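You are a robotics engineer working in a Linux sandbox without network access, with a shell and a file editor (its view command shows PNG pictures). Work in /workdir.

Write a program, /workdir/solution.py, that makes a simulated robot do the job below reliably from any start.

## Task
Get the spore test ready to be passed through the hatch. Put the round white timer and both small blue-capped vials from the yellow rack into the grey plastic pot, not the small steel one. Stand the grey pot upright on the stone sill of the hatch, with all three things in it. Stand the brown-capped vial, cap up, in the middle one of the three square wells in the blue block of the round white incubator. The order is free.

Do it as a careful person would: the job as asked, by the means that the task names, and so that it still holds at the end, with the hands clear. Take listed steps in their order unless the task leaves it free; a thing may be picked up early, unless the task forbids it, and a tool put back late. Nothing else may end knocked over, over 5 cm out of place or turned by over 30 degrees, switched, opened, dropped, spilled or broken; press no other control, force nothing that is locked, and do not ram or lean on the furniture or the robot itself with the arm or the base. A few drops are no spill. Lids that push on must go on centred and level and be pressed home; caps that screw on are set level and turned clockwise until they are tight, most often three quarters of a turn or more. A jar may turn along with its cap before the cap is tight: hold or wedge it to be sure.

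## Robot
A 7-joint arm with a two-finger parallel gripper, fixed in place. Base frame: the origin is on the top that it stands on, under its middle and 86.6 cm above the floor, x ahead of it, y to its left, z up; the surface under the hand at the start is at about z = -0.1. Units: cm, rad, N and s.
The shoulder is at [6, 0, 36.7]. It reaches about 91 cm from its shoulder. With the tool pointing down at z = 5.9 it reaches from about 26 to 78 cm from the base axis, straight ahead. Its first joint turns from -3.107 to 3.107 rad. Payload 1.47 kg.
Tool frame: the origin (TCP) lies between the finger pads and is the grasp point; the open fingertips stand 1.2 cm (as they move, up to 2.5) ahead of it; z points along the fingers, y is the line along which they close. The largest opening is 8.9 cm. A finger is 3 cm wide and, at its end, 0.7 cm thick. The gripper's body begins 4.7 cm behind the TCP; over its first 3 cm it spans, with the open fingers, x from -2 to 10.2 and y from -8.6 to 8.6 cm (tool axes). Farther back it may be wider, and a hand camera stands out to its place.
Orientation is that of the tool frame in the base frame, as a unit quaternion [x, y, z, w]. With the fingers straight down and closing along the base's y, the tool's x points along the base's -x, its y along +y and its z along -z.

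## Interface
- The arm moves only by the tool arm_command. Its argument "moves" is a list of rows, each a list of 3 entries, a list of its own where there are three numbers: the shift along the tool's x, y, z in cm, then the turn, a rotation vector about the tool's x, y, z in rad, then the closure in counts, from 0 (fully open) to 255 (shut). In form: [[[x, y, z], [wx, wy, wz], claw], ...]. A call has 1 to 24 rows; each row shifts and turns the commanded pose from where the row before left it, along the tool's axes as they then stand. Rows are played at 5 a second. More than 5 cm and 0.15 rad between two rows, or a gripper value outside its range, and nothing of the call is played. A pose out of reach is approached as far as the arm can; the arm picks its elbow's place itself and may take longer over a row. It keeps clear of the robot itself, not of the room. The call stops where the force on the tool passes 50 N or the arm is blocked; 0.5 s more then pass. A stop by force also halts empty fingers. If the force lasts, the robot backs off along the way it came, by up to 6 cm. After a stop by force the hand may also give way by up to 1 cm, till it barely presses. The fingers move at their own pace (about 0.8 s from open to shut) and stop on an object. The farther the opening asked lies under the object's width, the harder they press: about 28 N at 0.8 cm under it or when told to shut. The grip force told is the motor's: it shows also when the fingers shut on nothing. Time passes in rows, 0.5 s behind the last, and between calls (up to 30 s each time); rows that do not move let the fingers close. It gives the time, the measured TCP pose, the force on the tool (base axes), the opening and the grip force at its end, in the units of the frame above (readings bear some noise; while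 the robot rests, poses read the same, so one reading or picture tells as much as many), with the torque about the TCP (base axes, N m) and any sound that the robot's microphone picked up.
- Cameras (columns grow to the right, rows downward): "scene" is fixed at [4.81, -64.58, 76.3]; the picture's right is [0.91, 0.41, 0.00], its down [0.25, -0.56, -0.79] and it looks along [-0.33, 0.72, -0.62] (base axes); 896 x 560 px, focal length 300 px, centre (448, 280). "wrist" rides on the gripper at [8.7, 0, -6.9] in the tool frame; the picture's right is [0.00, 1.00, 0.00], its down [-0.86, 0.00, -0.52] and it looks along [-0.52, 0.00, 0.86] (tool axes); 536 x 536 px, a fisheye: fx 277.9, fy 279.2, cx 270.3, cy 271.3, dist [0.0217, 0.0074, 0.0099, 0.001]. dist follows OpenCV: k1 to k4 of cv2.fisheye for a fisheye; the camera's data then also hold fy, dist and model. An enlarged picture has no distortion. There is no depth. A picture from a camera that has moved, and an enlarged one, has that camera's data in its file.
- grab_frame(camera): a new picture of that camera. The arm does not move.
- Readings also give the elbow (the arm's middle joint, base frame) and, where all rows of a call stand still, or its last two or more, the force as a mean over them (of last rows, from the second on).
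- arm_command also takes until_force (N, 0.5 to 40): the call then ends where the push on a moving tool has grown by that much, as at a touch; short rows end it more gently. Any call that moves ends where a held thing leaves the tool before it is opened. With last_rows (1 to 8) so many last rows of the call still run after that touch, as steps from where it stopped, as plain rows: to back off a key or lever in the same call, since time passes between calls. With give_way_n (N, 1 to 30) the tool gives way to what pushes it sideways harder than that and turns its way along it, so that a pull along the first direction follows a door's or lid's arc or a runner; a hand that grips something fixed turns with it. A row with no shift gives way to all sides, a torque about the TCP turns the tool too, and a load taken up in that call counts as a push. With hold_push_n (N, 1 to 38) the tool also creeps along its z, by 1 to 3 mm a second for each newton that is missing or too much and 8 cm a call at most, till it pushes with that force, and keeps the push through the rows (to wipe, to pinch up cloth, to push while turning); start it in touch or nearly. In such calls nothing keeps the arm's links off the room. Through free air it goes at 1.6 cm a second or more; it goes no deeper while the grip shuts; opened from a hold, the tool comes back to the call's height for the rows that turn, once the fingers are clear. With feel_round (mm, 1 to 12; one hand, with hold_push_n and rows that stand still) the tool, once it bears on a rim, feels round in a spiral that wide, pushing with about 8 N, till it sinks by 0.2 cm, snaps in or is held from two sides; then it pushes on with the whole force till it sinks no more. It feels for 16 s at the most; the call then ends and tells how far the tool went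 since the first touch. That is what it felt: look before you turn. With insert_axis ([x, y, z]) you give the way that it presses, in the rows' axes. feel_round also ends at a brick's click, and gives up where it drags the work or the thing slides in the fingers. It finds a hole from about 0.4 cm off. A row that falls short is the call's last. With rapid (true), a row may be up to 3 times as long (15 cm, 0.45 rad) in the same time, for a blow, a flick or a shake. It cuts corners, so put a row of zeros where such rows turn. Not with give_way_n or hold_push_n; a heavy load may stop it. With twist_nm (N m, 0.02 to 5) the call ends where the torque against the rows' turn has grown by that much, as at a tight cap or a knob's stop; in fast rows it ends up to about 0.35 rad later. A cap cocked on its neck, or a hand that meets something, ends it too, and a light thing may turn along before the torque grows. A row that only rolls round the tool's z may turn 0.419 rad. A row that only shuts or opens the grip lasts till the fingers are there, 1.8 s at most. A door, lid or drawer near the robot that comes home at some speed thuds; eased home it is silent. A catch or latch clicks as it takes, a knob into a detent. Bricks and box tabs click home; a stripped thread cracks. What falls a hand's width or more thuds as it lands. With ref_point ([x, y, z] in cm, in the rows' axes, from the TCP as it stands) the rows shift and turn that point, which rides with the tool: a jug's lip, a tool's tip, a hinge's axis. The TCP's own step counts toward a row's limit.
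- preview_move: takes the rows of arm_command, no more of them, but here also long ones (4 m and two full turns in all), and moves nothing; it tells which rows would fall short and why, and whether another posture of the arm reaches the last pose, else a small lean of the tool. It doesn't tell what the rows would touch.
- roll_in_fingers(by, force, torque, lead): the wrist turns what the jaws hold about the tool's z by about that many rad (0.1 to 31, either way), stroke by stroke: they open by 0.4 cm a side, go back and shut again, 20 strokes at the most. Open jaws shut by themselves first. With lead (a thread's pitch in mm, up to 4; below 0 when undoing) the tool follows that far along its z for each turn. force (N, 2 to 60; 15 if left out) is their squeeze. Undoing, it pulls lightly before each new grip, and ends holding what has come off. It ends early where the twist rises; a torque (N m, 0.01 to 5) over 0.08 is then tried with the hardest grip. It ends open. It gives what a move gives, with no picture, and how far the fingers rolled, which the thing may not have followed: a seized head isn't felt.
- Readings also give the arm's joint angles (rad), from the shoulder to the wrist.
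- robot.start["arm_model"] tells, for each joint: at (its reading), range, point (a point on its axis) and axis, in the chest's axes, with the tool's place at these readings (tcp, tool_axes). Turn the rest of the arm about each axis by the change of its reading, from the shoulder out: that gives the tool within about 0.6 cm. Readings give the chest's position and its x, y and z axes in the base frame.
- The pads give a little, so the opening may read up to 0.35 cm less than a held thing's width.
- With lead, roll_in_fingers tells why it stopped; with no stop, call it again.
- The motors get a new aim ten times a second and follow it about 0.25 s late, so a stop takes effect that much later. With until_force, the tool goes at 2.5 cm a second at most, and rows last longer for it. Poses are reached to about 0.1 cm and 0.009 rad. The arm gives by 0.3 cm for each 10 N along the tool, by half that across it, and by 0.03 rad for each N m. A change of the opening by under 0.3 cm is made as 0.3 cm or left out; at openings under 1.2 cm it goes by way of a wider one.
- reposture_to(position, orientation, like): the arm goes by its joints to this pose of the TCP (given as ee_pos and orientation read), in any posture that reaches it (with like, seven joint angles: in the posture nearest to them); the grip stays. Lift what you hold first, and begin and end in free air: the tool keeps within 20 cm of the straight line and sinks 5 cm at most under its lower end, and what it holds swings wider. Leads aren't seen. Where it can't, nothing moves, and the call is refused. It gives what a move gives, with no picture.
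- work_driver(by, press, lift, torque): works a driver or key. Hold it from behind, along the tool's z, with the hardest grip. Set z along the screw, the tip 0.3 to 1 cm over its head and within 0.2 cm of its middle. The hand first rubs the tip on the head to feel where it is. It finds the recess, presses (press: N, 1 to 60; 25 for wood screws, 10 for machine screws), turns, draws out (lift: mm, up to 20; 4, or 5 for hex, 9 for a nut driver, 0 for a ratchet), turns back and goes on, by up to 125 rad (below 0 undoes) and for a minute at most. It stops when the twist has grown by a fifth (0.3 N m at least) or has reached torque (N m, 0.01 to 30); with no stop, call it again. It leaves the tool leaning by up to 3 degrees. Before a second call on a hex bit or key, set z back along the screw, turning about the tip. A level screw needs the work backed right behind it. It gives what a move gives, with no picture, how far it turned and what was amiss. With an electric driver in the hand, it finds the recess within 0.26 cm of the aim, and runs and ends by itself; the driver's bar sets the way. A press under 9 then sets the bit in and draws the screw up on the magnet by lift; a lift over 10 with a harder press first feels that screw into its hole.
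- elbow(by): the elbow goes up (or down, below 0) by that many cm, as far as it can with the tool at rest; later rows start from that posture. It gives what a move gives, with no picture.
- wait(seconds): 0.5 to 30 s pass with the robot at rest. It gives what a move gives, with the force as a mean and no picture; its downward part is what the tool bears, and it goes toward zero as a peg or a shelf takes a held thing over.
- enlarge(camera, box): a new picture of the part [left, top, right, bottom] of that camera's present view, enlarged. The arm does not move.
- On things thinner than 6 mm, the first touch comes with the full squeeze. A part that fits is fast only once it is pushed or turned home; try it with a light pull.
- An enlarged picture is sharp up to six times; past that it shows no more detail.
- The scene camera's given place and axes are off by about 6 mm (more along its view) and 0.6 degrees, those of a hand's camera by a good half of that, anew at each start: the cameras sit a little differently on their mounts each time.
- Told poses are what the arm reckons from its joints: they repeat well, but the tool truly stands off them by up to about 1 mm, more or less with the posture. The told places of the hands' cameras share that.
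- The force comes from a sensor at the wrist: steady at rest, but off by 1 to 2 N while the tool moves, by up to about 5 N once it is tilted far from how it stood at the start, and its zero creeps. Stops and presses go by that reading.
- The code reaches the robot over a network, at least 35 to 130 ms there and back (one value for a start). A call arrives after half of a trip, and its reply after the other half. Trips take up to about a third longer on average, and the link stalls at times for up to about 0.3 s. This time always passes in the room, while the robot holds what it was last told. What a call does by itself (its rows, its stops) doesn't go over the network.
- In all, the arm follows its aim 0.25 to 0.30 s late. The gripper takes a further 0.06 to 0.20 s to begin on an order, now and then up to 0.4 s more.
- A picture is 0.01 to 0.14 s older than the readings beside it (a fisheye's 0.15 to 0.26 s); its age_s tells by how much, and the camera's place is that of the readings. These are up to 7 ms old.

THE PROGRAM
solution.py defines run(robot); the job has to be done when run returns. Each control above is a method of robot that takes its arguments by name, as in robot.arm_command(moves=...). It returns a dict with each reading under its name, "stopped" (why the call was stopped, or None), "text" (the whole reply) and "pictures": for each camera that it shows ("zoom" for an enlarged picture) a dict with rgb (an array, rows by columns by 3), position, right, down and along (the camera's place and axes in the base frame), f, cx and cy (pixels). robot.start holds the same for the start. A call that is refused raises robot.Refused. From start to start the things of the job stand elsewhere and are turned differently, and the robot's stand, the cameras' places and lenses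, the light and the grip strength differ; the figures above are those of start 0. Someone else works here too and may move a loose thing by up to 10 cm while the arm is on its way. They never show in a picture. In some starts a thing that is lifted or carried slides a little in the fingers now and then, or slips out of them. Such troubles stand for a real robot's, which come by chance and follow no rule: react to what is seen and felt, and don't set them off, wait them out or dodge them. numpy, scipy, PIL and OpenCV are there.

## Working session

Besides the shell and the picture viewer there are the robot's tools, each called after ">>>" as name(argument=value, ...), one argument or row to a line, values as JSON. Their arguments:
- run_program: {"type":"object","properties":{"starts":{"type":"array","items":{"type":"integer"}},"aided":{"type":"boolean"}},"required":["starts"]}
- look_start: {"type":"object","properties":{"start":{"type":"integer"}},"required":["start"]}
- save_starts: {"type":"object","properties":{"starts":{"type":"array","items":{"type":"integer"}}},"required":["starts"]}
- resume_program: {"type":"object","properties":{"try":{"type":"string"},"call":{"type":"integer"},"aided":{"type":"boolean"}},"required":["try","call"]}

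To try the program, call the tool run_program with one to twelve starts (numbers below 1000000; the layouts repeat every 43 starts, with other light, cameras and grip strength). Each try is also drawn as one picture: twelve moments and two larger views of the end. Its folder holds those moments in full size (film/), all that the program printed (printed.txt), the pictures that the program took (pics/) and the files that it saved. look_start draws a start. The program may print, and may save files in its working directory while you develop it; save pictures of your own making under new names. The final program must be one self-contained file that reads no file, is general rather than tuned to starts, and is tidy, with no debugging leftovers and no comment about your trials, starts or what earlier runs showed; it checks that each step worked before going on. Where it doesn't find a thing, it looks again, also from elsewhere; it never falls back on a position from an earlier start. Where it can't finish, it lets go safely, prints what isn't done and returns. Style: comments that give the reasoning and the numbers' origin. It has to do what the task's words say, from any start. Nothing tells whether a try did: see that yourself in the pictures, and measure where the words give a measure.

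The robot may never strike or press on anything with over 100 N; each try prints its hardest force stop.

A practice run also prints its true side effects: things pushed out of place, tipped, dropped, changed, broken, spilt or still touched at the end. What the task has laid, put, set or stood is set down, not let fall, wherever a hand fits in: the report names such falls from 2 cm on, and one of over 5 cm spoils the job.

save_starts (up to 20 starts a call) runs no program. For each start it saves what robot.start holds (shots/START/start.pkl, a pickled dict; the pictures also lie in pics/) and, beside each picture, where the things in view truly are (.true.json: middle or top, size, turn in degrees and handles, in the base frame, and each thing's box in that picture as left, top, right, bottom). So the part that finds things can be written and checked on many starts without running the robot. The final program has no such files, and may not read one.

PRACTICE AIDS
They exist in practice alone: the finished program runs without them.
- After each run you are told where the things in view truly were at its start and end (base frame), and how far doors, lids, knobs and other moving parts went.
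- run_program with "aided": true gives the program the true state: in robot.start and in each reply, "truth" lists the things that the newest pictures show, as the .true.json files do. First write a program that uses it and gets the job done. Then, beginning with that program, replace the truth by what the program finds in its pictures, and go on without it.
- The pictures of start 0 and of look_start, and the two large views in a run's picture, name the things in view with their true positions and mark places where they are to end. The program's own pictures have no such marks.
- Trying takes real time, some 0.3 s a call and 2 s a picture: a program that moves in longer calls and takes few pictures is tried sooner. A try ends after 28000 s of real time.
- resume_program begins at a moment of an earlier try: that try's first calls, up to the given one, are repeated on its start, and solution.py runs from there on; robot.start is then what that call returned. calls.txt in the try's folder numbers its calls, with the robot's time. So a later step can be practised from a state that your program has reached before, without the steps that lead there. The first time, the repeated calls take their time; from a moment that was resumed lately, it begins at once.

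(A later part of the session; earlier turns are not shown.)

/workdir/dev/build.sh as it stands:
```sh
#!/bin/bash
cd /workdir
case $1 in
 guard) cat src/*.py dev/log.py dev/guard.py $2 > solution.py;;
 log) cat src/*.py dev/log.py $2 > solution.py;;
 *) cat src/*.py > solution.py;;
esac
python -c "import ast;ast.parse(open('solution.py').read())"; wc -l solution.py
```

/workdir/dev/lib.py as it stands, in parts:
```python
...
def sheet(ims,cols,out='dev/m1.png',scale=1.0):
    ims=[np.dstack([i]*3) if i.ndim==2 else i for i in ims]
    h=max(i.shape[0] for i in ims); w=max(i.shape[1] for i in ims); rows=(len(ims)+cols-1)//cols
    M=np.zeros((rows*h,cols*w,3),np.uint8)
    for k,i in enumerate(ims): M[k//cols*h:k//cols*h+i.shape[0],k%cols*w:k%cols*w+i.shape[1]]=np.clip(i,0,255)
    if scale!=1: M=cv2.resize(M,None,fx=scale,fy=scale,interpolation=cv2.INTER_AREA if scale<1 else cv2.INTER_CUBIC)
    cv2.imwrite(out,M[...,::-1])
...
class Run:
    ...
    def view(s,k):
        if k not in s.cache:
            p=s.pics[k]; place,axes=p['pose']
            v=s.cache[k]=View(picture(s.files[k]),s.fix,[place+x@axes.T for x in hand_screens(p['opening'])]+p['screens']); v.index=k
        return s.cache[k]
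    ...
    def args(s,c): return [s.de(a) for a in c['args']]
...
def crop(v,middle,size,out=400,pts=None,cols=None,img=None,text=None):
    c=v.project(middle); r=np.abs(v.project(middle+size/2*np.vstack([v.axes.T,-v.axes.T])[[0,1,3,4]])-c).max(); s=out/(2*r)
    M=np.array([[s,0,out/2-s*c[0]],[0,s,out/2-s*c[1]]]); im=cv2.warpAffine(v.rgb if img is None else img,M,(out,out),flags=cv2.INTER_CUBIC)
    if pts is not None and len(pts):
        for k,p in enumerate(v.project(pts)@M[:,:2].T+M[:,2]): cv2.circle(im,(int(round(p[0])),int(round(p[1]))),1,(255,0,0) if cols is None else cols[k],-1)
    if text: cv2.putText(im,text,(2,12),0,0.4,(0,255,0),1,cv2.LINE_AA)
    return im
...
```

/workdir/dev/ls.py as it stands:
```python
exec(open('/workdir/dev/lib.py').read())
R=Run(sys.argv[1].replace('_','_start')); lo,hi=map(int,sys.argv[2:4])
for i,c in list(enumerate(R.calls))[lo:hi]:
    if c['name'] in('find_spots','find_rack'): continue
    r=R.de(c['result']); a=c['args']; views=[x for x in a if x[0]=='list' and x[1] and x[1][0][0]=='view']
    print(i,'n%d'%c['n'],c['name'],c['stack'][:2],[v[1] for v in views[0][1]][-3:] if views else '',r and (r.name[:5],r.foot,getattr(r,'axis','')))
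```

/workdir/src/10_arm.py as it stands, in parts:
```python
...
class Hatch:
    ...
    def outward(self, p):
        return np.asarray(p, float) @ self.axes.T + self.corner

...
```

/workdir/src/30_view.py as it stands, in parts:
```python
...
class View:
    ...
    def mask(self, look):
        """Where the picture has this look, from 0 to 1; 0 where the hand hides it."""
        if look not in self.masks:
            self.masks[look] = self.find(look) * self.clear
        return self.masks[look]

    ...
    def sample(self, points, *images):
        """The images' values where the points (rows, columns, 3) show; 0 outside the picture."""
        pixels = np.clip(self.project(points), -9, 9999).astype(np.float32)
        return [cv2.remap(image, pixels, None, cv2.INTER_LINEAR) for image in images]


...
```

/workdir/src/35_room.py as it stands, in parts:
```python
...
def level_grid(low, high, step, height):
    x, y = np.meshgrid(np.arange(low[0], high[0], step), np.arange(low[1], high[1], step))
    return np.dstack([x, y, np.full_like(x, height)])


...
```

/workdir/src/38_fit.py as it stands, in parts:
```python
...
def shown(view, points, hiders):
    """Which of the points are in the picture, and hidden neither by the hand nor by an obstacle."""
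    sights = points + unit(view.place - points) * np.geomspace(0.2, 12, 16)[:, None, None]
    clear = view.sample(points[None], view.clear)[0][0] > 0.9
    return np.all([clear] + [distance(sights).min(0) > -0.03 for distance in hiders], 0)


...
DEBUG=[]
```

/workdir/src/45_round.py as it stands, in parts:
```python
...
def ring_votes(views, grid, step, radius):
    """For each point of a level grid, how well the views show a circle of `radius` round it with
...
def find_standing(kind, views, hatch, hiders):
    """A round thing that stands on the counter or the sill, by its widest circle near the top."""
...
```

```bash
cd /workdir && dev/build.sh log && cat dev/log.py dev/keep.sh dev/inject.py dev/lib.py
```

```text
1687 solution.py

# ---- development harness: logs pictures, finder calls and truth
import pickle, time, sys, copy
np.set_printoptions(precision=2,suppress=True,linewidth=200)
BLUE=['blue-capped control spore vial','blue-capped processed spore vial']; BROWN='brown-capped processed spore vial'
NAMES={'grey pot':['drip pot'],'timer':['kitchen timer'],'steel pot':['gallipot'],'blue-capped vial':BLUE,'brown-capped vial':[BROWN],'incubator':['incubator middle well']}
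T={}; MOVES=[]; SUM=[]; PICS=[]; CALLS=[]; JOB=[None]; GUARD=[False]; DEPTH=[0]
def stack(k=2):
    f=sys._getframe(k); out=[]
    while f and len(out)<9: out.append(f.f_code.co_name); f=f.f_back
    return out
class Log:
    def __init__(s,robot):
        s._r=robot; s.start=robot.start; s.Refused=robot.Refused; s.n=0; s.clock=0
        T.update({t['name']:t for t in robot.start.get('truth') or []})
    def __getattr__(s,n):
        def f(**k):
            try: r=getattr(s._r,n)(**k)
            except s.Refused as e:
                MOVES.append(dict(n=s.n,name=n,args=k,refused=str(e))); print('   refused',n,s.n,str(e)[:90]); raise
            if 'joint angles' in r: MOVES.append(dict(n=s.n+1,name=n,args=k,**{x:r.get(x) for x in ('joint angles','ee_pos','orientation','stopped','ft_force','opening','clock','text')}))
            if n=='reposture_to' and not r['stopped'] and np.abs(np.subtract(r['joint angles'],k['like'])).max()>0.15: print('   POSTURE off',s.n+1,np.subtract(r['joint angles'],k['like']))
            s.n+=1; s.clock=r.get('clock',s.clock); J=JOB[0]
            if J and J.held: s.busy=[J.held]+J.riders
            for t in r.get('truth') or []:
                o=T.get(t['name'])
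                if o and 'centre' in t and t['name']!='dial':
                    d=np.linalg.norm(np.subtract(t['centre'],o['centre']))
                    if d>1.0 and not ('vial' in t['name'] and 'rack' not in t['name'] and t['tilt']<30) and not ('blue' in t['name'] and np.hypot(*np.subtract(t['centre'],T['drip pot']['centre'])[:2])<6) and not any(t['name'] in NAMES[x.name] for x in s.busy): print('   ! %s moved %.1f t=%s call %d'%(t['name'],d,s.clock,s.n),t['centre'],t['tilt'])
                T[t['name']]=dict(t,n=s.n)
            if J and not J.held and r.get('pictures'): s.busy=[]
            snd=[l for l in r['text'].split('\n') if 'sound' in l]
            if (r.get('stopped') and 'as was asked' not in r['stopped']) or snd: print('   [%s] call %d t=%s'%(n,s.n,s.clock),(r['stopped'] or '')[:50],r.get('ft_force'),snd)
            return r
        return f
    busy=[]
def ser(o):
    if isinstance(o,View): return ('view',getattr(o,'index',None),o.place.copy(),o.axes.copy())
    if isinstance(o,type): return ('type',o.__name__)
    if isinstance(o,(Thing,Block,Rack,Hatch)): return ('obj',type(o).__name__,copy.deepcopy(vars(o)))
    if isinstance(o,list): return ('list',[ser(x) for x in o])
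    if hasattr(o,'__self__'): return ('dist',ser(o.__self__))
    if callable(o): return ('closure',{k:copy.deepcopy(c.cell_contents) for k,c in zip(o.__code__.co_freevars,o.__closure__)})
    return ('raw',copy.deepcopy(o))
def tru(kind,n):
    t=T[n]
    if kind is Block: return Block(np.array(t['top'],float),np.radians(t['yaw']))
    c=np.array(t['centre'],float)
    if t['tilt']>30 and issubclass(kind,Vial):
        a=heading(np.radians(t['yaw'])); return kind(c-2.8*a,a)
    c[2]=t['foot_top_z'][0]; return kind(c)
def nearest(kind,p):
    c=[(n,tru(kind,n)) for n in NAMES[kind.name] if n in T]
    return min(c,key=lambda x:np.linalg.norm(x[1].middle-p)) if c else (None,None)
def guard(name,a,r,who):
    if not T or name in ('find_rack',): return r
    if name=='find_spots':
        kind=BlueVial if a[1]=='blue' else BrownVial; add=[]
        for n in NAMES[kind.name]:
            if n in T and not any(np.linalg.norm(p-T[n]['centre'])<3.5 for _,p in r[:WANTED[kind]+3]): print('  MISS spot',n[:16],len(CALLS)-1); add.append((9,tru(kind,n).cap))
        return add+r if GUARD[0] else r
    kind,near,reach,tol={'find_block':lambda:(Block,0*UP,999,0.8),'find_standing':lambda:(a[0],0*UP,999,0.8),'fit_vial':lambda:(a[0],a[2],4.5,0.35),'find_near':lambda:(type(a[0]),a[0].middle,2.0,0.7 if isinstance(a[0],Pot) else 0.45)}[name]()
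    n,t=nearest(kind,near)
    if t is None: return r
    if np.linalg.norm(t.middle-near)>reach: t=None
    if (t is None)!=(r is None) or (t and np.linalg.norm(t.middle-r.middle)>tol):
        print('  MISS',name[:8],who,n[:14],len(CALLS)-1,'none' if r is None else 'ghost' if t is None else r.middle-t.middle)
        if GUARD[0]: return t
    return r
def spy(name):
    f0=globals()[name]
    def f(*a):
        DEPTH[0]+=1
        try: r=f0(*a)
        finally: DEPTH[0]-=1
        if DEPTH[0]: return r
        st=stack(); CALLS.append(dict(name=name,args=[ser(x) for x in a],result=ser(r),truth=dict(T),stack=st,n=JOB[0].robot.n))
        return guard(name,a,r,st[1] if st[0]=='confirm' else '')
    globals()[name]=f
for _n in ('find_rack','find_block','find_standing','find_spots','fit_vial','find_near'): spy(_n)
def wrap_job():
    take0,view0,go0=Job.take,Eyes.view,Job.let_go
    def take(s,thing,grip,way):
        take0(s,thing,grip,way); SUM.append('%s %.2f'%(thing.name[:5],s.hand.opening))
    def let_go(s,o):
        SUM.append('dz%.2f;'%(s.in_hand().foot[2]-s.held.foot[2])); go0(s,o)
    def view(s,picture,screens):
        v=view0(s,picture,screens); v.index=len(PICS); J=JOB[0]
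        PICS.append(dict(n=J.robot.n,stack=stack(),opening=J.hand.opening,pose=J.hand.measured(),screens=list(screens),held=J.held and (J.held.name,J.grip.foot,J.grip.axis),truth=dict(T),clock=J.robot.clock))
        return v
    Job.take,Eyes.view,Job.let_go=take,view,let_go
wrap_job()
def run(robot):
    t=time.process_time(); L=Log(robot); J=JOB[0]=Job(L)
    try: J.work()
    finally:
        pickle.dump(dict(moves=MOVES,pics=PICS,calls=CALLS,fix=J.eyes.fix,hatch=ser(J.hatch)),open('log.pkl','wb')); print(*SUM,'end t',L.clock,'calls',L.n,'pics',len(PICS),'cpu %.0f'%(time.process_time()-t))
#!/bin/bash
# keeps the program's pictures of all logged runs under data/
cd /workdir; mkdir -p data
for r in runs/*/; do n=$(basename $r); if [ -d $r/pics ] && [ -f $r/log.pkl ] && [ ! -d data/$n ]; then mkdir data/$n; cp $r/pics/* $r/log.pkl data/$n/; fi; done

# ---- fault injection (development only): the hand lets go of what it holds at chosen moments
def install():
    swing0,slide0,init0=Hand.swing,Hand.slide,Job.__init__
    F={}; RNG=[None]
    def init(s,robot):
        init0(s,robot); rng=RNG[0]=np.random.default_rng(int(abs(sum(robot.start['ee_pos']))*1000)+SALT)
        for k,phases in FAULTS.items(): F[k]=str(rng.choice(phases))
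        print('faults',F)
    def drop(h,name):
        claw=h.claw; o=h.opening; print('INJECT',name,F.pop(name),'at',h.measured()[0],'call',JOB[0].robot.n)
        z=[[0,0,0],[0,0,0]]; c=int(np.clip((WIDE_OPEN-o-1.6)/WIDE_OPEN,0,1)*255)
        h.reading=h.robot.arm_command(moves=[z+[c],z+[c],z+[c],z+[claw]]); h.place,h.axes=h.measured()
    def swing(h,q,pose=None,splits=3):
        J=JOB[0]
        if J.held and F.get(J.held.name)=='transit' and (pose is not None or RNG[0].random()<0.5):
            swing0(h,h.posture+RNG[0].uniform(0.1,0.95)*(q-h.posture)) if F.update({J.held.name:'transit!'}) is None else 0
            drop(h,J.held.name); raise Trouble('injected')
        return swing0(h,q,pose,splits)
    def slide(h,place,axes=None,speed=8.0,**k):
        J=JOB[0]; who=stack()[0]; ph=J.held and F.get(J.held.name)
        if np.linalg.norm(place-h.place)>3 and (ph,who) in (('lift','take'),('down','put')):
            slide0(h,h.place+RNG[0].uniform(*((0.4,1) if ph=='lift' else (0,0.5)))*(place-h.place),None,speed); drop(h,J.held.name); return 'injected'
        return slide0(h,place,axes,speed,**k)
    Hand.swing,Hand.slide,Job.__init__=swing,slide,init
install()
import sys,os,glob,json,pickle,time,copy
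os.chdir('/workdir')
for _f in sorted(glob.glob('src/*.py')): exec(compile(open(_f).read(),_f,'exec'))
np.set_printoptions(precision=2,suppress=True,linewidth=180)
LAY=pickle.load(open('dev/layouts.pkl','rb'))
BLUE=['blue-capped control spore vial','blue-capped processed spore vial']; BROWN='brown-capped processed spore vial'
NAMES={'grey pot':['drip pot'],'timer':['kitchen timer'],'steel pot':['gallipot'],'blue-capped vial':BLUE,'brown-capped vial':[BROWN],'incubator':['incubator middle well']}
SHORT={BLUE[0]:'ctl',BLUE[1]:'blu',BROWN:'brn','drip pot':'pot','kitchen timer':'tim','gallipot':'stl','incubator middle well':'blk'}
def start(i): return pickle.load(open(f'shots/{i}/start.pkl','rb'))
def picture(png):
    P=json.load(open(png[:-4]+'.json')); P['rgb']=np.ascontiguousarray(cv2.imread(png)[...,::-1]); return P
def sheet(ims,cols,out='dev/m1.png',scale=1.0):
    ims=[np.dstack([i]*3) if i.ndim==2 else i for i in ims]
    h=max(i.shape[0] for i in ims); w=max(i.shape[1] for i in ims); rows=(len(ims)+cols-1)//cols
    M=np.zeros((rows*h,cols*w,3),np.uint8)
    for k,i in enumerate(ims): M[k//cols*h:k//cols*h+i.shape[0],k%cols*w:k%cols*w+i.shape[1]]=np.clip(i,0,255)
    if scale!=1: M=cv2.resize(M,None,fx=scale,fy=scale,interpolation=cv2.INTER_AREA if scale<1 else cv2.INTER_CUBIC)
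    cv2.imwrite(out,M[...,::-1])
RUNS=sorted(glob.glob('data/*'))
class Run:
    def __init__(s,d):
        if not os.path.isdir(d): d=glob.glob('data/*'+d)[-1]
        s.dir=d; s.name=os.path.basename(d).replace('start',''); L=pickle.load(open(d+'/log.pkl','rb')); s.moves=L.get('moves'); s.pics,s.calls,s.fix=L['pics'],L['calls'],L['fix']
        s.files=sorted(f for f in glob.glob(d+'/*.png') if not os.path.basename(f).startswith('000')); s.cache={}; s.hatch=s.de(L['hatch'])
        s.files.sort(key=lambda f:int(os.path.basename(f).split('_')[0]))
    def view(s,k):
        if k not in s.cache:
            p=s.pics[k]; place,axes=p['pose']
            v=s.cache[k]=View(picture(s.files[k]),s.fix,[place+x@axes.T for x in hand_screens(p['opening'])]+p['screens']); v.index=k
        return s.cache[k]
    def de(s,o):
        t=o[0]
        if t=='view':
            v=s.view(o[1]); v.place,v.axes=o[2],o[3]; return v
        if t=='type': return globals()[o[1]]
        if t=='obj':
            x=object.__new__(globals()[o[1]]); vars(x).update(copy.deepcopy(o[2])); return x
        if t=='list': return [s.de(x) for x in o[1]]
        if t=='dist': return s.de(o[1]).distance
        if t=='closure':
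            c=o[1]
            if 'top' in c: return post(c['top'],c['radius'])
            return lambda p: corner_distance(np.abs((p-c['origin'])@c['axes']-c['middle'])-c['half'])
        return o[1]
    def args(s,c): return [s.de(a) for a in c['args']]
def tru(T,kind,n):
    t=T[n]
    if kind is Block: return Block(np.array(t['top'],float),np.radians(t['yaw']))
    c=np.array(t['centre'],float)
    if issubclass(kind,Vial):
        a=heading(np.radians(t['yaw'])) if t['tilt']>70 else UP; return kind(c-2.8*a,a)
    c[2]=t['foot_top_z'][0]; return kind(c)
def nearest(T,kind,p):
    c=[(n,tru(T,kind,n)) for n in NAMES[kind.name] if n in T]
    return min(c,key=lambda x:np.linalg.norm(x[1].middle-p)) if c else (None,None)
def crop(v,middle,size,out=400,pts=None,cols=None,img=None,text=None):
    c=v.project(middle); r=np.abs(v.project(middle+size/2*np.vstack([v.axes.T,-v.axes.T])[[0,1,3,4]])-c).max(); s=out/(2*r)
    M=np.array([[s,0,out/2-s*c[0]],[0,s,out/2-s*c[1]]]); im=cv2.warpAffine(v.rgb if img is None else img,M,(out,out),flags=cv2.INTER_CUBIC)
    if pts is not None and len(pts):
        for k,p in enumerate(v.project(pts)@M[:,:2].T+M[:,2]): cv2.circle(im,(int(round(p[0])),int(round(p[1]))),1,(255,0,0) if cols is None else cols[k],-1)
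    if text: cv2.putText(im,text,(2,12),0,0.4,(0,255,0),1,cv2.LINE_AA)
    return im
def share(): return RUNS[int(sys.argv[1])::int(sys.argv[2])] if len(sys.argv)>2 else RUNS
```

>>> run_program(
  starts=[60,61,62,63,64,65,66,67,68,69,70,71],
)

```text
start 60: the program ran to its end; ended at 371 s after 228 calls; force stops 0; side effects: none; picture: runs/021_start60/film.png
truly, at the start (base frame, cm): kitchen timer middle [26.5, -43.3, 1.0], turned -11.0 degrees; drip pot middle [31.8, -10.1, 2.3], turned -34.0 degrees; blue-capped control spore vial middle [39.0, -41.3, 2.7], turned -47.0 degrees; blue-capped processed spore vial middle [41.9, -44.3, 2.7], turned -47.0 degrees; hatch sill top [45.8, 24.3, 7.1], turned -47.0 degrees; brown-capped processed spore vial middle [36.1, -38.2, 2.7], turned -47.0 degrees; incubator middle well top [72.7, -53.6, 3.3], turned -47.0 degrees; hatch right bolt middle [64.6, -12.0, 56.5], slid to 0.0 (shut 0.0, open 4.0)
truly, at the end (base frame, cm): drip pot middle [60.5, 7.7, 10.1], turned -44.0 degrees; blue-capped control spore vial middle [63.0, 7.1, 8.7], turned -160.0 degrees; hatch sill top [45.8, 24.3, 7.1], turned -47.0 degrees; brown-capped processed spore vial middle [72.7, -53.5, 6.1], turned -47.0 degrees; incubator middle well top [72.7, -53.6, 3.3], turned -47.0 degrees; vial rack middle [40.4, -42.8, 0.8], turned -47.0 degrees; gallipot middle [62.7, -31.4, 1.5], turned -47.0 degrees
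truly, parts that move: hatch right bolt slides from 0 (shut) to 40 (open) mm: 0 at the start, 0 to 0 on the way, 0 at the end; dial turns from 0 (shut) to 355 (open) degrees: 0 at the start, 0 to 0 on the way, 0 at the end
   POSTURE off 211 [-0.2   0.    0.2  -0.   -0.03 -0.    0.02]
   POSTURE off 221 [-0.    0.01 -0.04 -0.02 -0.22  0.    0.22]
brown 1.24 dz-0.17; timer 6.16 dz0.31; blue- 1.20 dz0.17; blue- 1.20 dz0.70; grey  0.64 dz-0.18; end t 370.5 calls 228 pics 51 cpu 42

start 61: the program ran to its end; ended at 488 s after 307 calls; force stops 0; side effects: none; picture: runs/021_start61/film.png
truly, at the start (base frame, cm): kitchen timer middle [23.6, 2.3, 1.6], turned -143.0 degrees; drip pot middle [26.7, 16.8, 2.9], turned 145.0 degrees; blue-capped control spore vial middle [55.2, -0.3, 3.3], turned 0.0 degrees; blue-capped processed spore vial middle [59.4, -0.2, 3.3], turned 0.0 degrees; brown-capped processed spore vial middle [51.0, -0.3, 3.3], turned 0.0 degrees; incubator middle well top [87.2, 15.9, 3.9], turned 0.0 degrees; vial rack middle [57.3, -0.2, 1.4], turned 0.0 degrees; dial middle [23.6, 2.3, 4.6], turned to 0.0 degrees (shut 0.0, open 355.0)
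truly, at the end (base frame, cm): drip pot middle [34.4, 49.0, 10.7], turned 119.0 degrees; hatch sill top [12.1, 49.5, 7.7], turned 0.0 degrees; brown-capped processed spore vial middle [87.2, 15.8, 6.7], turned 4.0 degrees; incubator middle well top [87.2, 15.9, 3.9], turned 0.0 degrees; vial rack middle [57.3, -0.2, 1.4], turned 0.0 degrees; gallipot middle [64.2, 23.8, 2.1], turned 0.0 degrees
truly, parts that move: dial turns from 0 (shut) to 355 (open) degrees: 0 at the start, 0 to 0.3 on the way, 0.3 at the end; sealer jaw turns from 0 (shut) to 36 (open) degrees: 36 at the start, 36 to 36 on the way, 36 at the end; hatch right bolt slides from 0 (shut) to 40 (open) mm: 0 at the start, 0 to 0 on the way, 0 at the end
   [arm_command] call 106 t=177.6 stopped in row 5: the held thing left the tool; th [-0.2, 0.2, -0.1] []
Looking again: lifting the timer failed (stopped in row 5: the held thing left the tool; the commanded pose is now the measured one).
   POSTURE off 241 [ 0.2  -0.   -0.2  -0.    0.01  0.   -0.  ]
brown 1.24 dz-0.15; dz4.98; timer 6.16 dz0.48; blue- 1.24 dz0.19; blue- 1.24 dz0.69; grey  0.92 dz-0.15; end t 487.9 calls 307 pics 72 cpu 59

start 62: the program ran to its end; ended at 384 s after 235 calls; force stops 0; side effects: none; picture: runs/021_start62/film.png
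truly, at the start (base frame, cm): kitchen timer middle [16.0, -13.9, 0.9], turned -68.0 degrees; drip pot middle [43.5, -14.9, 2.2], turned -155.0 degrees; blue-capped control spore vial middle [36.3, -44.8, 2.5], turned -49.0 degrees; blue-capped processed spore vial middle [39.0, -47.9, 2.5], turned -49.0 degrees; hatch sill top [45.7, 20.4, 6.9], turned -49.0 degrees; brown-capped processed spore vial middle [33.5, -41.6, 2.5], turned -49.0 degrees; incubator middle well top [69.4, -58.4, 3.1], turned -49.0 degrees; dial middle [16.0, -13.9, 3.9], turned to 0.0 degrees (shut 0.0, open 355.0)
truly, at the end (base frame, cm): kitchen timer middle [59.1, 3.9, 9.1], turned -55.0 degrees; drip pot middle [60.1, 2.9, 10.0], turned -170.0 degrees; blue-capped control spore vial middle [63.2, 2.7, 8.7], turned -2.0 degrees; hatch sill top [45.7, 20.4, 6.9], turned -49.0 degrees; brown-capped processed spore vial middle [69.5, -58.5, 5.9], turned -33.0 degrees; incubator middle well top [69.4, -58.4, 3.1], turned -49.0 degrees; vial rack middle [37.7, -46.4, 0.6], turned -49.0 degrees; gallipot middle [60.3, -35.8, 1.4], turned -49.0 degrees
truly, parts that move: dial turns from 0 (shut) to 355 (open) degrees: 0 at the start, 0 to 2.5 on the way, 1 at the end
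   POSTURE off 33 [-0.16  0.    0.15 -0.   -0.03  0.01  0.03]
   POSTURE off 36 [ 0.38 -0.01 -0.38  0.    0.02  0.01 -0.02]
   POSTURE off 224 [ 0.19 -0.   -0.21 -0.   -0.1   0.    0.08]
brown 1.19 dz-0.17; timer 6.11 dz0.39; blue- 1.19 dz0.42; blue- 1.25 dz0.66; grey  0.89 dz-0.13; end t 383.7 calls 235 pics 51 cpu 45

start 63: the program ran to its end; ended at 492 s after 302 calls; force stops 0; side effects: none; picture: runs/021_start63/film.png
truly, at the start (base frame, cm): kitchen timer middle [13.3, -24.9, 1.4], turned 25.0 degrees; drip pot middle [33.9, -0.8, 2.7], turned 70.0 degrees; blue-capped control spore vial middle [34.7, -38.0, 3.1], turned -46.0 degrees; blue-capped processed spore vial middle [37.6, -41.0, 3.1], turned -46.0 degrees; hatch sill top [41.2, 27.6, 7.5], turned -46.0 degrees; brown-capped processed spore vial middle [31.8, -34.9, 3.1], turned -46.0 degrees; incubator middle well top [68.4, -50.1, 3.7], turned -46.0 degrees; vial rack middle [36.1, -39.5, 1.2], turned -46.0 degrees; dial middle [13.3, -24.9, 4.4], turned to 0.0 degrees (shut 0.0, open 355.0)
truly, at the end (base frame, cm): kitchen timer middle [54.5, 12.0, 9.6], turned 52.0 degrees; drip pot middle [55.5, 11.1, 10.5], turned 50.0 degrees; blue-capped control spore vial middle [57.9, 10.5, 9.1], turned -168.0 degrees; hatch sill top [41.2, 27.6, 7.5], turned -46.0 degrees; brown-capped processed spore vial middle [68.6, -50.2, 6.5], turned 158.0 degrees; incubator middle well top [68.4, -50.1, 3.7], turned -46.0 degrees; vial rack middle [36.1, -39.5, 1.2], turned -46.0 degrees; gallipot middle [58.3, -28.0, 1.9], turned -46.0 degrees
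truly, parts that move: dial turns from 0 (shut) to 355 (open) degrees: 0 at the start, 0 to 0 on the way, 0 at the end; sealer jaw turns from 0 (shut) to 36 (open) degrees: 36 at the start, 36 to 36 on the way, 36 at the end
Looking again: the timer isn't where it was.
   POSTURE off 288 [-0.2  -0.    0.2  -0.    0.01  0.   -0.  ]
brown 1.16 dz0.17; timer 6.12 dz0.28; blue- 1.20 dz-0.06; blue- 1.23 dz0.64; grey  0.44 dz0.53; end t 492.1 calls 302 pics 72 cpu 58

start 64: the program ran to its end; ended at 360 s after 230 calls; force stops 0; side effects: none; picture: runs/021_start64/film.png
truly, at the start (base frame, cm): kitchen timer middle [21.2, 3.5, 1.7], turned -150.0 degrees; drip pot middle [39.4, -20.1, 3.0], turned -49.0 degrees; blue-capped control spore vial middle [40.8, -38.3, 3.3], turned -44.0 degrees; blue-capped processed spore vial middle [43.8, -41.2, 3.3], turned -44.0 degrees; hatch sill top [45.2, 27.5, 7.7], turned -44.0 degrees; brown-capped processed spore vial middle [37.8, -35.3, 3.3], turned -44.0 degrees; incubator middle well top [74.9, -49.3, 3.9], turned -44.0 degrees; hatch right bolt middle [65.3, -8.0, 57.2], slid to 0.0 (shut 0.0, open 4.0); dial middle [21.2, 3.5, 4.7], turned to 0.0 degrees (shut 0.0, open 355.0); gallipot middle [64.1, -27.5, 2.2], turned -44.0 degrees; vial rack middle [42.3, -39.8, 1.4], turned -44.0 degrees
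truly, at the end (base frame, cm): kitchen timer middle [59.2, 11.9, 9.9], turned 169.0 degrees; drip pot middle [60.4, 11.4, 10.8], turned -46.0 degrees; hatch sill top [45.2, 27.5, 7.7], turned -44.0 degrees; brown-capped processed spore vial middle [74.9, -49.4, 6.7], turned -29.0 degrees; incubator middle well top [74.9, -49.3, 3.9], turned -44.0 degrees; vial rack middle [42.3, -39.8, 1.4], turned -44.0 degrees; gallipot middle [64.1, -27.5, 2.2], turned -44.0 degrees
truly, parts that move: hatch right bolt slides from 0 (shut) to 40 (open) mm: 0 at the start, 0 to 0 on the way, 0 at the end; dial turns from 0 (shut) to 355 (open) degrees: 0 at the start, 0 to 0.2 on the way, 0.1 at the end; sealer jaw turns from 0 (shut) to 36 (open) degrees: 36 at the start, 36 to 36 on the way, 36 at the end
   POSTURE off 214 [-0.18  0.    0.17 -0.   -0.03 -0.    0.02]
brown 1.26 dz-0.09; timer 6.22 dz0.43; blue- 1.26 dz0.11; blue- 1.26 dz0.11; grey  0.67 dz-0.10; end t 359.7 calls 230 pics 51 cpu 43

start 65: the program ran to its end; ended at 381 s after 229 calls; force stops 0; side effects: none; picture: runs/021_start65/film.png
truly, at the start (base frame, cm): kitchen timer middle [19.2, -28.7, 1.7], turned 0.0 degrees; drip pot middle [38.3, -26.7, 3.0], turned 126.0 degrees; blue-capped control spore vial middle [32.3, -45.0, 3.3], turned -51.0 degrees; blue-capped processed spore vial middle [35.0, -48.3, 3.3], turned -51.0 degrees; hatch sill top [44.5, 19.7, 7.7], turned -51.0 degrees; brown-capped processed spore vial middle [29.7, -41.7, 3.3], turned -51.0 degrees; incubator middle well top [64.9, -60.0, 3.9], turned -51.0 degrees; hatch right bolt middle [60.3, -17.9, 57.2], slid to 0.0 (shut 0.0, open 4.0); dial middle [19.2, -28.7, 4.7], turned to 0.0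 degrees (shut 0.0, open 355.0); gallipot middle [56.7, -37.1, 2.2], turned -51.0 degrees
truly, at the end (base frame, cm): kitchen timer middle [57.2, 3.2, 9.9], turned 1.0 degrees; drip pot middle [58.0, 2.1, 10.8], turned 97.0 degrees; blue-capped control spore vial middle [60.6, 2.1, 8.7], turned -11.0 degrees; blue-capped processed spore vial middle [57.9, -2.0, 10.9], turned -56.0 degrees; hatch sill top [44.5, 19.7, 7.7], turned -51.0 degrees; brown-capped processed spore vial middle [64.8, -60.1, 6.7], turned -35.0 degrees; incubator middle well top [64.9, -60.0, 3.9], turned -51.0 degrees; vial rack middle [33.7, -46.7, 1.4], turned -51.0 degrees; gallipot middle [56.7, -37.1, 2.2], turned -51.0 degrees
truly, parts that move: hatch right bolt slides from 0 (shut) to 40 (open) mm: 0 at the start, 0 to 0 on the way, 0 at the end; dial turns from 0 (shut) to 355 (open) degrees: 0 at the start, 0 to 0 on the way, 0 at the end
brown 1.25 dz-0.09; timer 6.16 dz0.33; blue- 1.25 dz0.12; blue- 1.25 dz0.57; grey  0.84 dz-0.18; end t 381.0 calls 229 pics 51 cpu 48

start 66: the program ran to its end; ended at 1066 s after 677 calls; force stops 0; side effects: none; picture: runs/021_start66/film.png
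truly, at the start (base frame, cm): kitchen timer middle [25.5, -15.8, 0.8], turned 119.0 degrees; drip pot middle [41.7, -8.6, 2.1], turned -60.0 degrees; blue-capped control spore vial middle [30.6, -40.0, 2.5], turned -45.0 degrees; blue-capped processed spore vial middle [33.6, -43.0, 2.5], turned -45.0 degrees; hatch sill top [36.1, 25.7, 6.9], turned -45.0 degrees; brown-capped processed spore vial middle [27.7, -37.0, 2.5], turned -45.0 degrees; incubator middle well top [64.5, -51.6, 3.1], turned -45.0 degrees; dial middle [25.5, -15.8, 3.9], turned to 0.0 degrees (shut 0.0, open 355.0); gallipot middle [54.1, -29.6, 1.3], turned -45.0 degrees
truly, at the end (base frame, cm): kitchen timer middle [38.8, -20.5, 2.2], turned 61.0 degrees; drip pot middle [51.2, 8.7, 9.9], turned -141.0 degrees; blue-capped control spore vial middle [48.0, 6.0, 10.1], turned 87.0 degrees; blue-capped processed spore vial middle [50.0, 10.5, 7.8], turned 132.0 degrees; brown-capped processed spore vial middle [64.4, -51.7, 5.9], turned -25.0 degrees; incubator middle well top [64.5, -51.6, 3.1], turned -45.0 degrees; vial rack middle [32.1, -41.5, 0.6], turned -45.0 degrees; dial middle [41.4, -22.0, 2.2], turned to 0.9 degrees (shut 0.0, open 355.0); gallipot middle [54.1, -29.6, 1.3], turned -45.0 degrees
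truly, parts that move: dial turns from 0 (shut) to 355 (open) degrees: 0 at the start, 0 to 3.9 on the way, 0.9 at the end
   POSTURE off 47 [ 0.2  -0.   -0.18  0.    0.11  0.   -0.08]
Looking again: the fingers met something beside the timer.
   POSTURE off 132 [-0.16 -0.    0.16  0.    0.01 -0.01 -0.  ]
   POSTURE off 176 [ 0.21  0.   -0.21  0.   -0.02  0.    0.02]
   [reposture_to] call 187 t=304.2 the held thing left the tool; the commanded pose i [-1.2, 0.4, -0.5] []
Looking again: a move didn't get there (the held thing left the tool; the commanded pose is now the measured one).
Looking again: the timer isn't where it was.
Looking again: the timer isn't where it was.
   POSTURE off 370 [-0.15 -0.    0.15  0.    0.   -0.01 -0.  ]
Looking again: the timer isn't where it was.
Looking again: the timer isn't where it was.
Not done: the grey pot isn't filled.
Not done: the timer isn't in the grey pot.
Not done: the grey pot isn't standing on the sill.
brown 1.20 dz-0.05; dz3.20; timer 6.16 dz7.89; blue- 1.20 dz0.15; blue- 1.20 dz0.08; grey  0.45 dz-0.20; end t 1066.1 calls 677 pics 168 cpu 151

start 67: the program ran to its end; ended at 497 s after 299 calls; force stops 0; side effects: none; picture: runs/021_start67/film.png
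truly, at the start (base frame, cm): kitchen timer middle [40.7, -20.1, 1.6], turned -163.0 degrees; drip pot middle [35.6, -4.3, 2.9], turned 17.0 degrees; blue-capped control spore vial middle [33.5, -38.4, 3.3], turned -42.0 degrees; blue-capped processed spore vial middle [36.6, -41.2, 3.3], turned -42.0 degrees; hatch sill top [34.9, 27.5, 7.7], turned -42.0 degrees; brown-capped processed spore vial middle [30.3, -35.6, 3.3], turned -42.0 degrees; incubator middle well top [68.1, -47.9, 3.9], turned -42.0 degrees; dial middle [40.7, -20.1, 4.7], turned to 0.0 degrees (shut 0.0, open 355.0); vial rack middle [35.0, -39.8, 1.4], turned -42.0 degrees; gallipot middle [56.3, -26.6, 2.1], turned -42.0 degrees; hatch right bolt middle [56.6, -7.0, 57.1], slid to 0.0 (shut 0.0, open 4.0)
truly, at the end (base frame, cm): drip pot middle [51.7, 12.0, 10.7], turned -5.0 degrees; hatch sill top [34.9, 27.5, 7.7], turned -42.0 degrees; brown-capped processed spore vial middle [68.1, -47.8, 6.7], turned -26.0 degrees; incubator middle well top [68.1, -47.9, 3.9], turned -42.0 degrees; vial rack middle [35.0, -39.8, 1.4], turned -42.0 degrees; gallipot middle [56.3, -26.6, 2.1], turned -42.0 degrees
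truly, parts that move: dial turns from 0 (shut) to 355 (open) degrees: 0 at the start, 0 to 0.1 on the way, 0.1 at the end; hatch right bolt slides from 0 (shut) to 40 (open) mm: 0 at the start, 0 to 0 on the way, 0 at the end; sealer jaw turns from 0 (shut) to 36 (open) degrees: 36 at the start, 36 to 36 on the way, 36 at the end
Looking again: the fingers met something beside the timer.
brown 1.18 dz-0.17; dz3.33; timer 6.16 dz0.33; blue- 1.18 dz0.01; blue- 1.18 dz0.01; grey  0.49 dz-0.02; end t 497.4 calls 299 pics 71 cpu 59

start 68: the program ran to its end; ended at 349 s after 230 calls; force stops 0; side effects: none; picture: runs/021_start68/film.png
truly, at the start (base frame, cm): kitchen timer middle [25.3, -5.1, 1.4], turned -153.0 degrees; drip pot middle [44.5, -2.8, 2.7], turned -59.0 degrees; blue-capped control spore vial middle [43.3, -35.1, 3.1], turned -42.0 degrees; blue-capped processed spore vial middle [46.4, -37.9, 3.1], turned -42.0 degrees; hatch sill top [44.8, 30.8, 7.5], turned -42.0 degrees; brown-capped processed spore vial middle [40.1, -32.3, 3.1], turned -42.0 degrees; incubator middle well top [77.8, -44.7, 3.7], turned -42.0 degrees; hatch right bolt middle [66.5, -3.8, 56.9], slid to 0.0 (shut 0.0, open 4.0); dial middle [25.3, -5.1, 4.5], turned to 0.0 degrees (shut 0.0, open 355.0); gallipot middle [66.1, -23.3, 1.9], turned -42.0 degrees
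truly, at the end (base frame, cm): kitchen timer middle [59.7, 16.3, 9.6], turned -179.0 degrees; drip pot middle [60.7, 15.5, 10.5], turned -99.0 degrees; blue-capped processed spore vial middle [62.1, 11.4, 10.7], turned -50.0 degrees; hatch sill top [44.8, 30.8, 7.5], turned -42.0 degrees; brown-capped processed spore vial middle [77.7, -44.5, 6.5], turned -12.0 degrees; incubator middle well top [77.8, -44.7, 3.7], turned -42.0 degrees; vial rack middle [44.8, -36.5, 1.2], turned -42.0 degrees; gallipot middle [66.1, -23.3, 1.9], turned -42.0 degrees
truly, parts that move: hatch right bolt slides from 0 (shut) to 40 (open) mm: 0 at the start, 0 to 0 on the way, 0 at the end; dial turns from 0 (shut) to 355 (open) degrees: 0 at the start, 0 to 0 on the way, 0 at the end
brown 1.25 dz1.53; timer 6.17 dz0.28; blue- 1.25 dz0.14; blue- 1.25 dz0.57; grey  0.89 dz0.07; end t 349.0 calls 230 pics 51 cpu 47

start 69: the program ran to its end; ended at 366 s after 225 calls; force stops 0; side effects: none; picture: runs/021_start69/film.png
truly, at the start (base frame, cm): kitchen timer middle [7.8, -28.7, 1.4], turned 173.0 degrees; drip pot middle [33.3, -18.2, 2.7], turned 130.0 degrees; blue-capped control spore vial middle [24.9, -40.9, 3.1], turned -51.0 degrees; blue-capped processed spore vial middle [27.5, -44.2, 3.1], turned -51.0 degrees; hatch sill top [37.0, 23.9, 7.5], turned -51.0 degrees; brown-capped processed spore vial middle [22.3, -37.6, 3.1], turned -51.0 degrees; incubator middle well top [57.5, -55.9, 3.7], turned -51.0 degrees; gallipot middle [49.3, -32.9, 1.9], turned -51.0 degrees; vial rack middle [26.2, -42.5, 1.2], turned -51.0 degrees
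truly, at the end (base frame, cm): kitchen timer middle [51.0, 7.6, 9.6], turned 162.0 degrees; drip pot middle [50.9, 6.2, 10.5], turned 57.0 degrees; hatch sill top [37.0, 23.9, 7.5], turned -51.0 degrees; brown-capped processed spore vial middle [57.4, -55.9, 6.5], turned -35.0 degrees; incubator middle well top [57.5, -55.9, 3.7], turned -51.0 degrees; vial rack middle [26.2, -42.5, 1.2], turned -51.0 degrees; gallipot middle [49.3, -32.9, 1.9], turned -51.0 degrees
truly, parts that move: dial turns from 0 (shut) to 355 (open) degrees: 0 at the start, 0 to 0.1 on the way, 0.1 at the end
   POSTURE off 170 [-0.44  0.    0.44  0.   -0.   -0.   -0.  ]
brown 1.24 dz-0.15; timer 6.16 dz0.33; blue- 1.24 dz0.05; blue- 1.24 dz0.57; grey  0.89 dz-0.07; end t 366.2 calls 225 pics 51 cpu 41

start 70: the program ran to its end; ended at 503 s after 305 calls; force stops 0; side effects: none; picture: runs/021_start70/film.png
truly, at the start (base frame, cm): kitchen timer middle [18.9, -16.8, 1.5], turned -147.0 degrees; drip pot middle [52.1, -19.2, 2.8], turned -130.0 degrees; blue-capped control spore vial middle [36.5, -44.2, 3.2], turned -44.0 degrees; blue-capped processed spore vial middle [39.6, -47.1, 3.2], turned -44.0 degrees; hatch sill top [40.3, 21.6, 7.6], turned -44.0 degrees; brown-capped processed spore vial middle [33.5, -41.2, 3.2], turned -44.0 degrees; incubator middle well top [70.7, -54.9, 3.8], turned -44.0 degrees; vial rack middle [38.0, -45.6, 1.3], turned -44.0 degrees; dial middle [18.9, -16.8, 4.6], turned to 0.0 degrees (shut 0.0, open 355.0); gallipot middle [59.7, -33.2, 2.0], turned -44.0 degrees
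truly, at the end (base frame, cm): kitchen timer middle [57.2, 6.2, 9.7], turned -164.0 degrees; drip pot middle [56.1, 5.3, 10.6], turned -133.0 degrees; blue-capped control spore vial middle [54.3, 3.8, 10.8], turned 112.0 degrees; hatch sill top [40.3, 21.6, 7.6], turned -44.0 degrees; brown-capped processed spore vial middle [70.7, -55.0, 6.6], turned -23.0 degrees; incubator middle well top [70.7, -54.9, 3.8], turned -44.0 degrees; vial rack middle [38.0, -45.6, 1.3], turned -44.0 degrees; gallipot middle [59.7, -33.2, 2.0], turned -44.0 degrees
truly, parts that move: dial turns from 0 (shut) to 355 (open) degrees: 0 at the start, 0 to 15.7 on the way, 6.8 at the end; sealer jaw turns from 0 (shut) to 36 (open) degrees: 36 at the start, 36 to 36 on the way, 36 at the end
   POSTURE off 34 [ 0.19 -0.   -0.19  0.01  0.04  0.   -0.04]
Looking again: the timer isn't where it was.
brown 1.15 dz-0.12; timer 6.20 dz1.70; blue- 1.15 dz0.34; blue- 1.21 dz0.38; grey  0.71 dz-0.23; end t 502.5 calls 305 pics 72 cpu 61

start 71: the program ran to its end; ended at 371 s after 233 calls; force stops 0; side effects: none; picture: runs/021_start71/film.png
truly, at the start (base frame, cm): kitchen timer middle [21.5, -44.1, 1.7], turned -99.0 degrees; drip pot middle [30.7, 2.1, 3.0], turned 67.0 degrees; blue-capped control spore vial middle [34.1, -37.2, 3.4], turned -40.0 degrees; blue-capped processed spore vial middle [37.3, -39.9, 3.4], turned -40.0 degrees; hatch sill top [33.3, 28.7, 7.8], turned -40.0 degrees; brown-capped processed spore vial middle [30.8, -34.5, 3.4], turned -40.0 degrees; incubator middle well top [68.9, -45.5, 4.0], turned -40.0 degrees
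truly, at the end (base frame, cm): kitchen timer middle [49.9, 15.1, 9.9], turned -72.0 degrees; drip pot middle [50.6, 14.0, 10.8], turned 50.0 degrees; blue-capped processed spore vial middle [53.8, 14.2, 8.7], turned 6.0 degrees; hatch sill top [33.3, 28.7, 7.8], turned -40.0 degrees; brown-capped processed spore vial middle [68.8, -45.6, 6.8], turned -9.0 degrees; incubator middle well top [68.9, -45.5, 4.0], turned -40.0 degrees; vial rack middle [35.7, -38.5, 1.5], turned -40.0 degrees; gallipot middle [56.5, -24.6, 2.2], turned -40.0 degrees
truly, parts that move: dial turns from 0 (shut) to 355 (open) degrees: 0 at the start, 0 to 0 on the way, 0 at the end
   POSTURE off 222 [ 0.18  0.   -0.2  -0.   -0.05 -0.    0.03]
brown 1.15 dz0.08; timer 6.12 dz0.43; blue- 1.15 dz0.15; blue- 1.15 dz0.69; grey  0.79 dz-0.10; end t 371.4 calls 233 pics 51 cpu 44
```

```bash
cd /workdir && dev/keep.sh; ls data | wc -l; df -h . | tail -1; python dev/ls.py 021_start66 175 200 2>&1 | cut -c1-200
```

```text
54
/dev/vda        252G  7.3G   74G   9% /
Traceback (most recent call last):
  File "/workdir/dev/ls.py", line 2, in <module>
    R=Run(sys.argv[1].replace('_','_start')); lo,hi=map(int,sys.argv[2:4])
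  File "<string>", line 22, in __init__
IndexError: list index out of range
```

View /workdir/runs/021_start66/film.png

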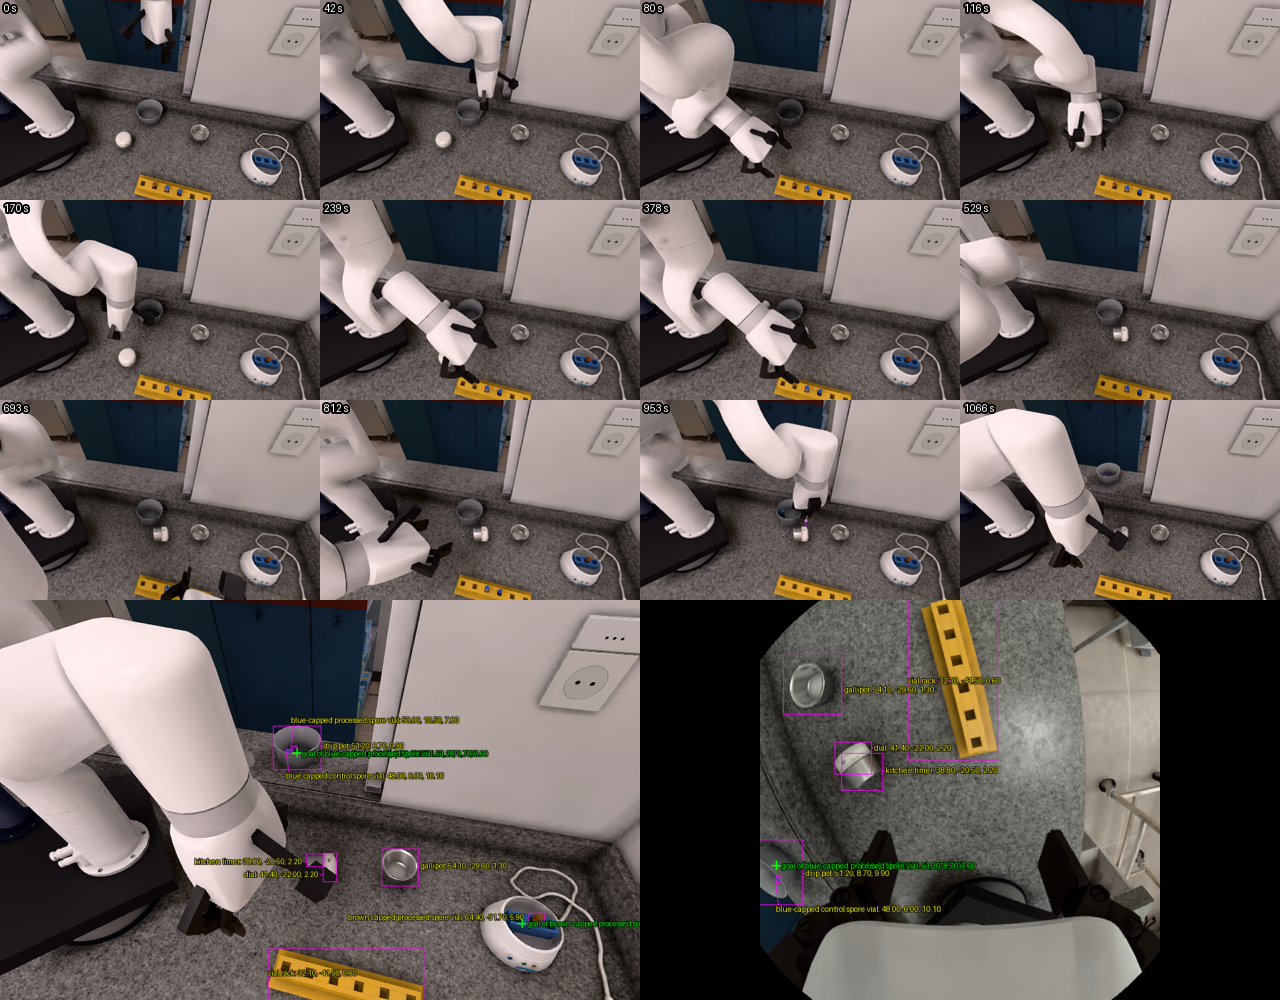

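```bash
cd /workdir && cat dev/ls.py; python dev/ls.py 021_66 180 192 2>&1 | cut -c1-200; cat > /tmp/a.py <<'E'
exec(open('/workdir/dev/lib.py').read())
R=Run('021_start66'); c=np.array([39.6,-21,2.2]); ims=[]
for k,p in enumerate(R.pics):
    if 187<p['n']<300:
        v=R.view(k)
        if shown(v,c[None],[])[0]: ims.append(crop(v,c,14,250,text='%d %d %s'%(k,p['n'],p['stack'][2])))
sheet(ims[:20],5)
E
OMP_NUM_THREADS=1 python /tmp/a.py
```

```text
exec(open('/workdir/dev/lib.py').read())
R=Run(sys.argv[1].replace('_','_start')); lo,hi=map(int,sys.argv[2:4])
for i,c in list(enumerate(R.calls))[lo:hi]:
    if c['name'] in('find_spots','find_rack'): continue
    r=R.de(c['result']); a=c['args']; views=[x for x in a if x[0]=='list' and x[1] and x[1][0][0]=='view']
    print(i,'n%d'%c['n'],c['name'],c['stack'][:2],[v[1] for v in views[0][1]][-3:] if views else '',r and (r.name[:5],r.foot,getattr(r,'axis','')))
```

View /workdir/dev/m1.png

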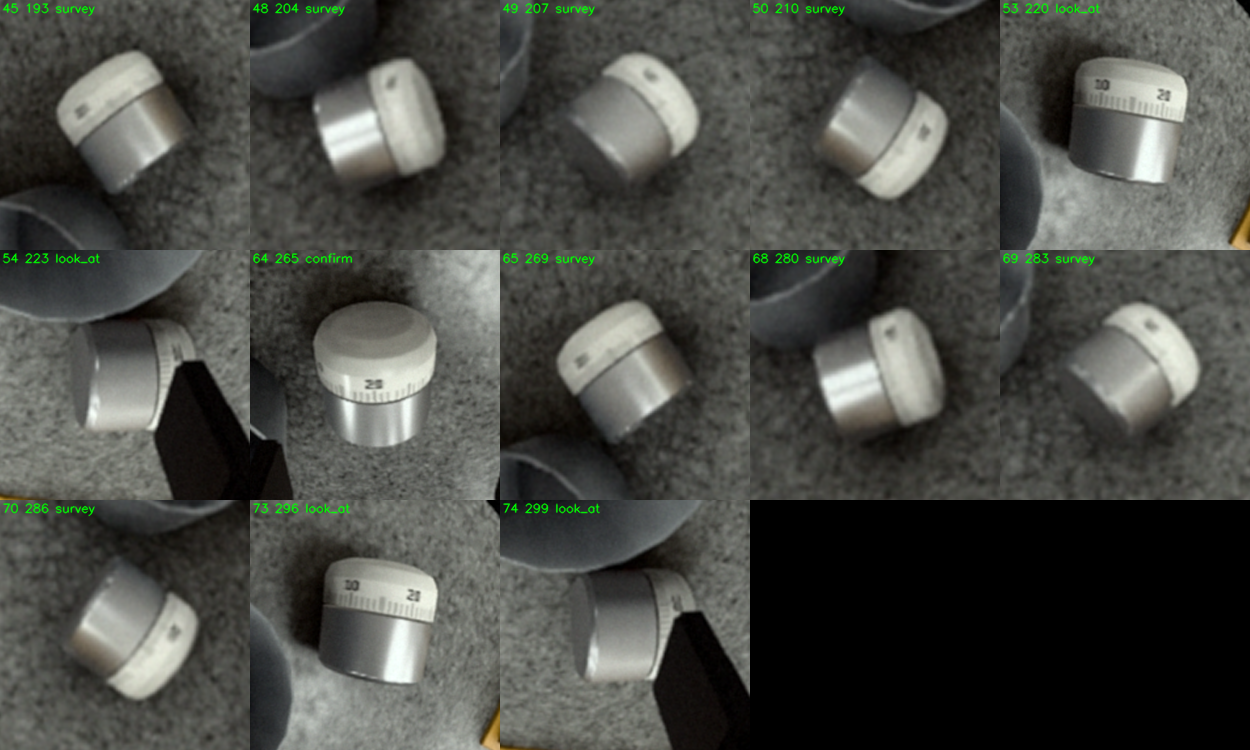

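```bash
cd /workdir && cat > /tmp/a.py <<'E'
exec(open('/workdir/dev/lib.py').read())
ims=[]
for name,n0 in (('021_start66',187),('021_start61',0),('021_start69',0)):
    R=Run(name)
    c=[c for c in R.calls if c['name']=='find_standing' and c['args'][0][1]=='Timer' and c['n']>n0][0]
    kind,views,hatch,hiders=R.args(c); DEBUG.clear(); r=find_standing(kind,views,hatch,hiders); print(r.foot,np.array(DEBUG).ravel())
    grid=hatch.outward(level_grid((-45,-62),(50,5),0.25,3.1))
    w,p,s=np.sum([v.sample(grid,v.mask('white'),v.mask('plain'),v.clear) for v in views],0)
    ims+=[255*(w/(s+0.3))[::-1],255*(p/(s+0.3))[::-1],500*ring_votes(views,grid,0.25,3.6)[::-1]]
sheet(ims,3)
E
OMP_NUM_THREADS=1 python /tmp/a.py
```

```text
[ 39.66 -21.9   -0.98] [0.52 0.22 0.54 0.02 0.46 0.   0.4  0.  ]
[23.63  2.25 -0.14] [0.7  0.78 0.43 0.   0.51 0.03 0.29 0.81]
[  7.75 -28.75  -0.33] [0.69 0.95 0.44 0.   0.53 0.02 0.38 0.  ]
```

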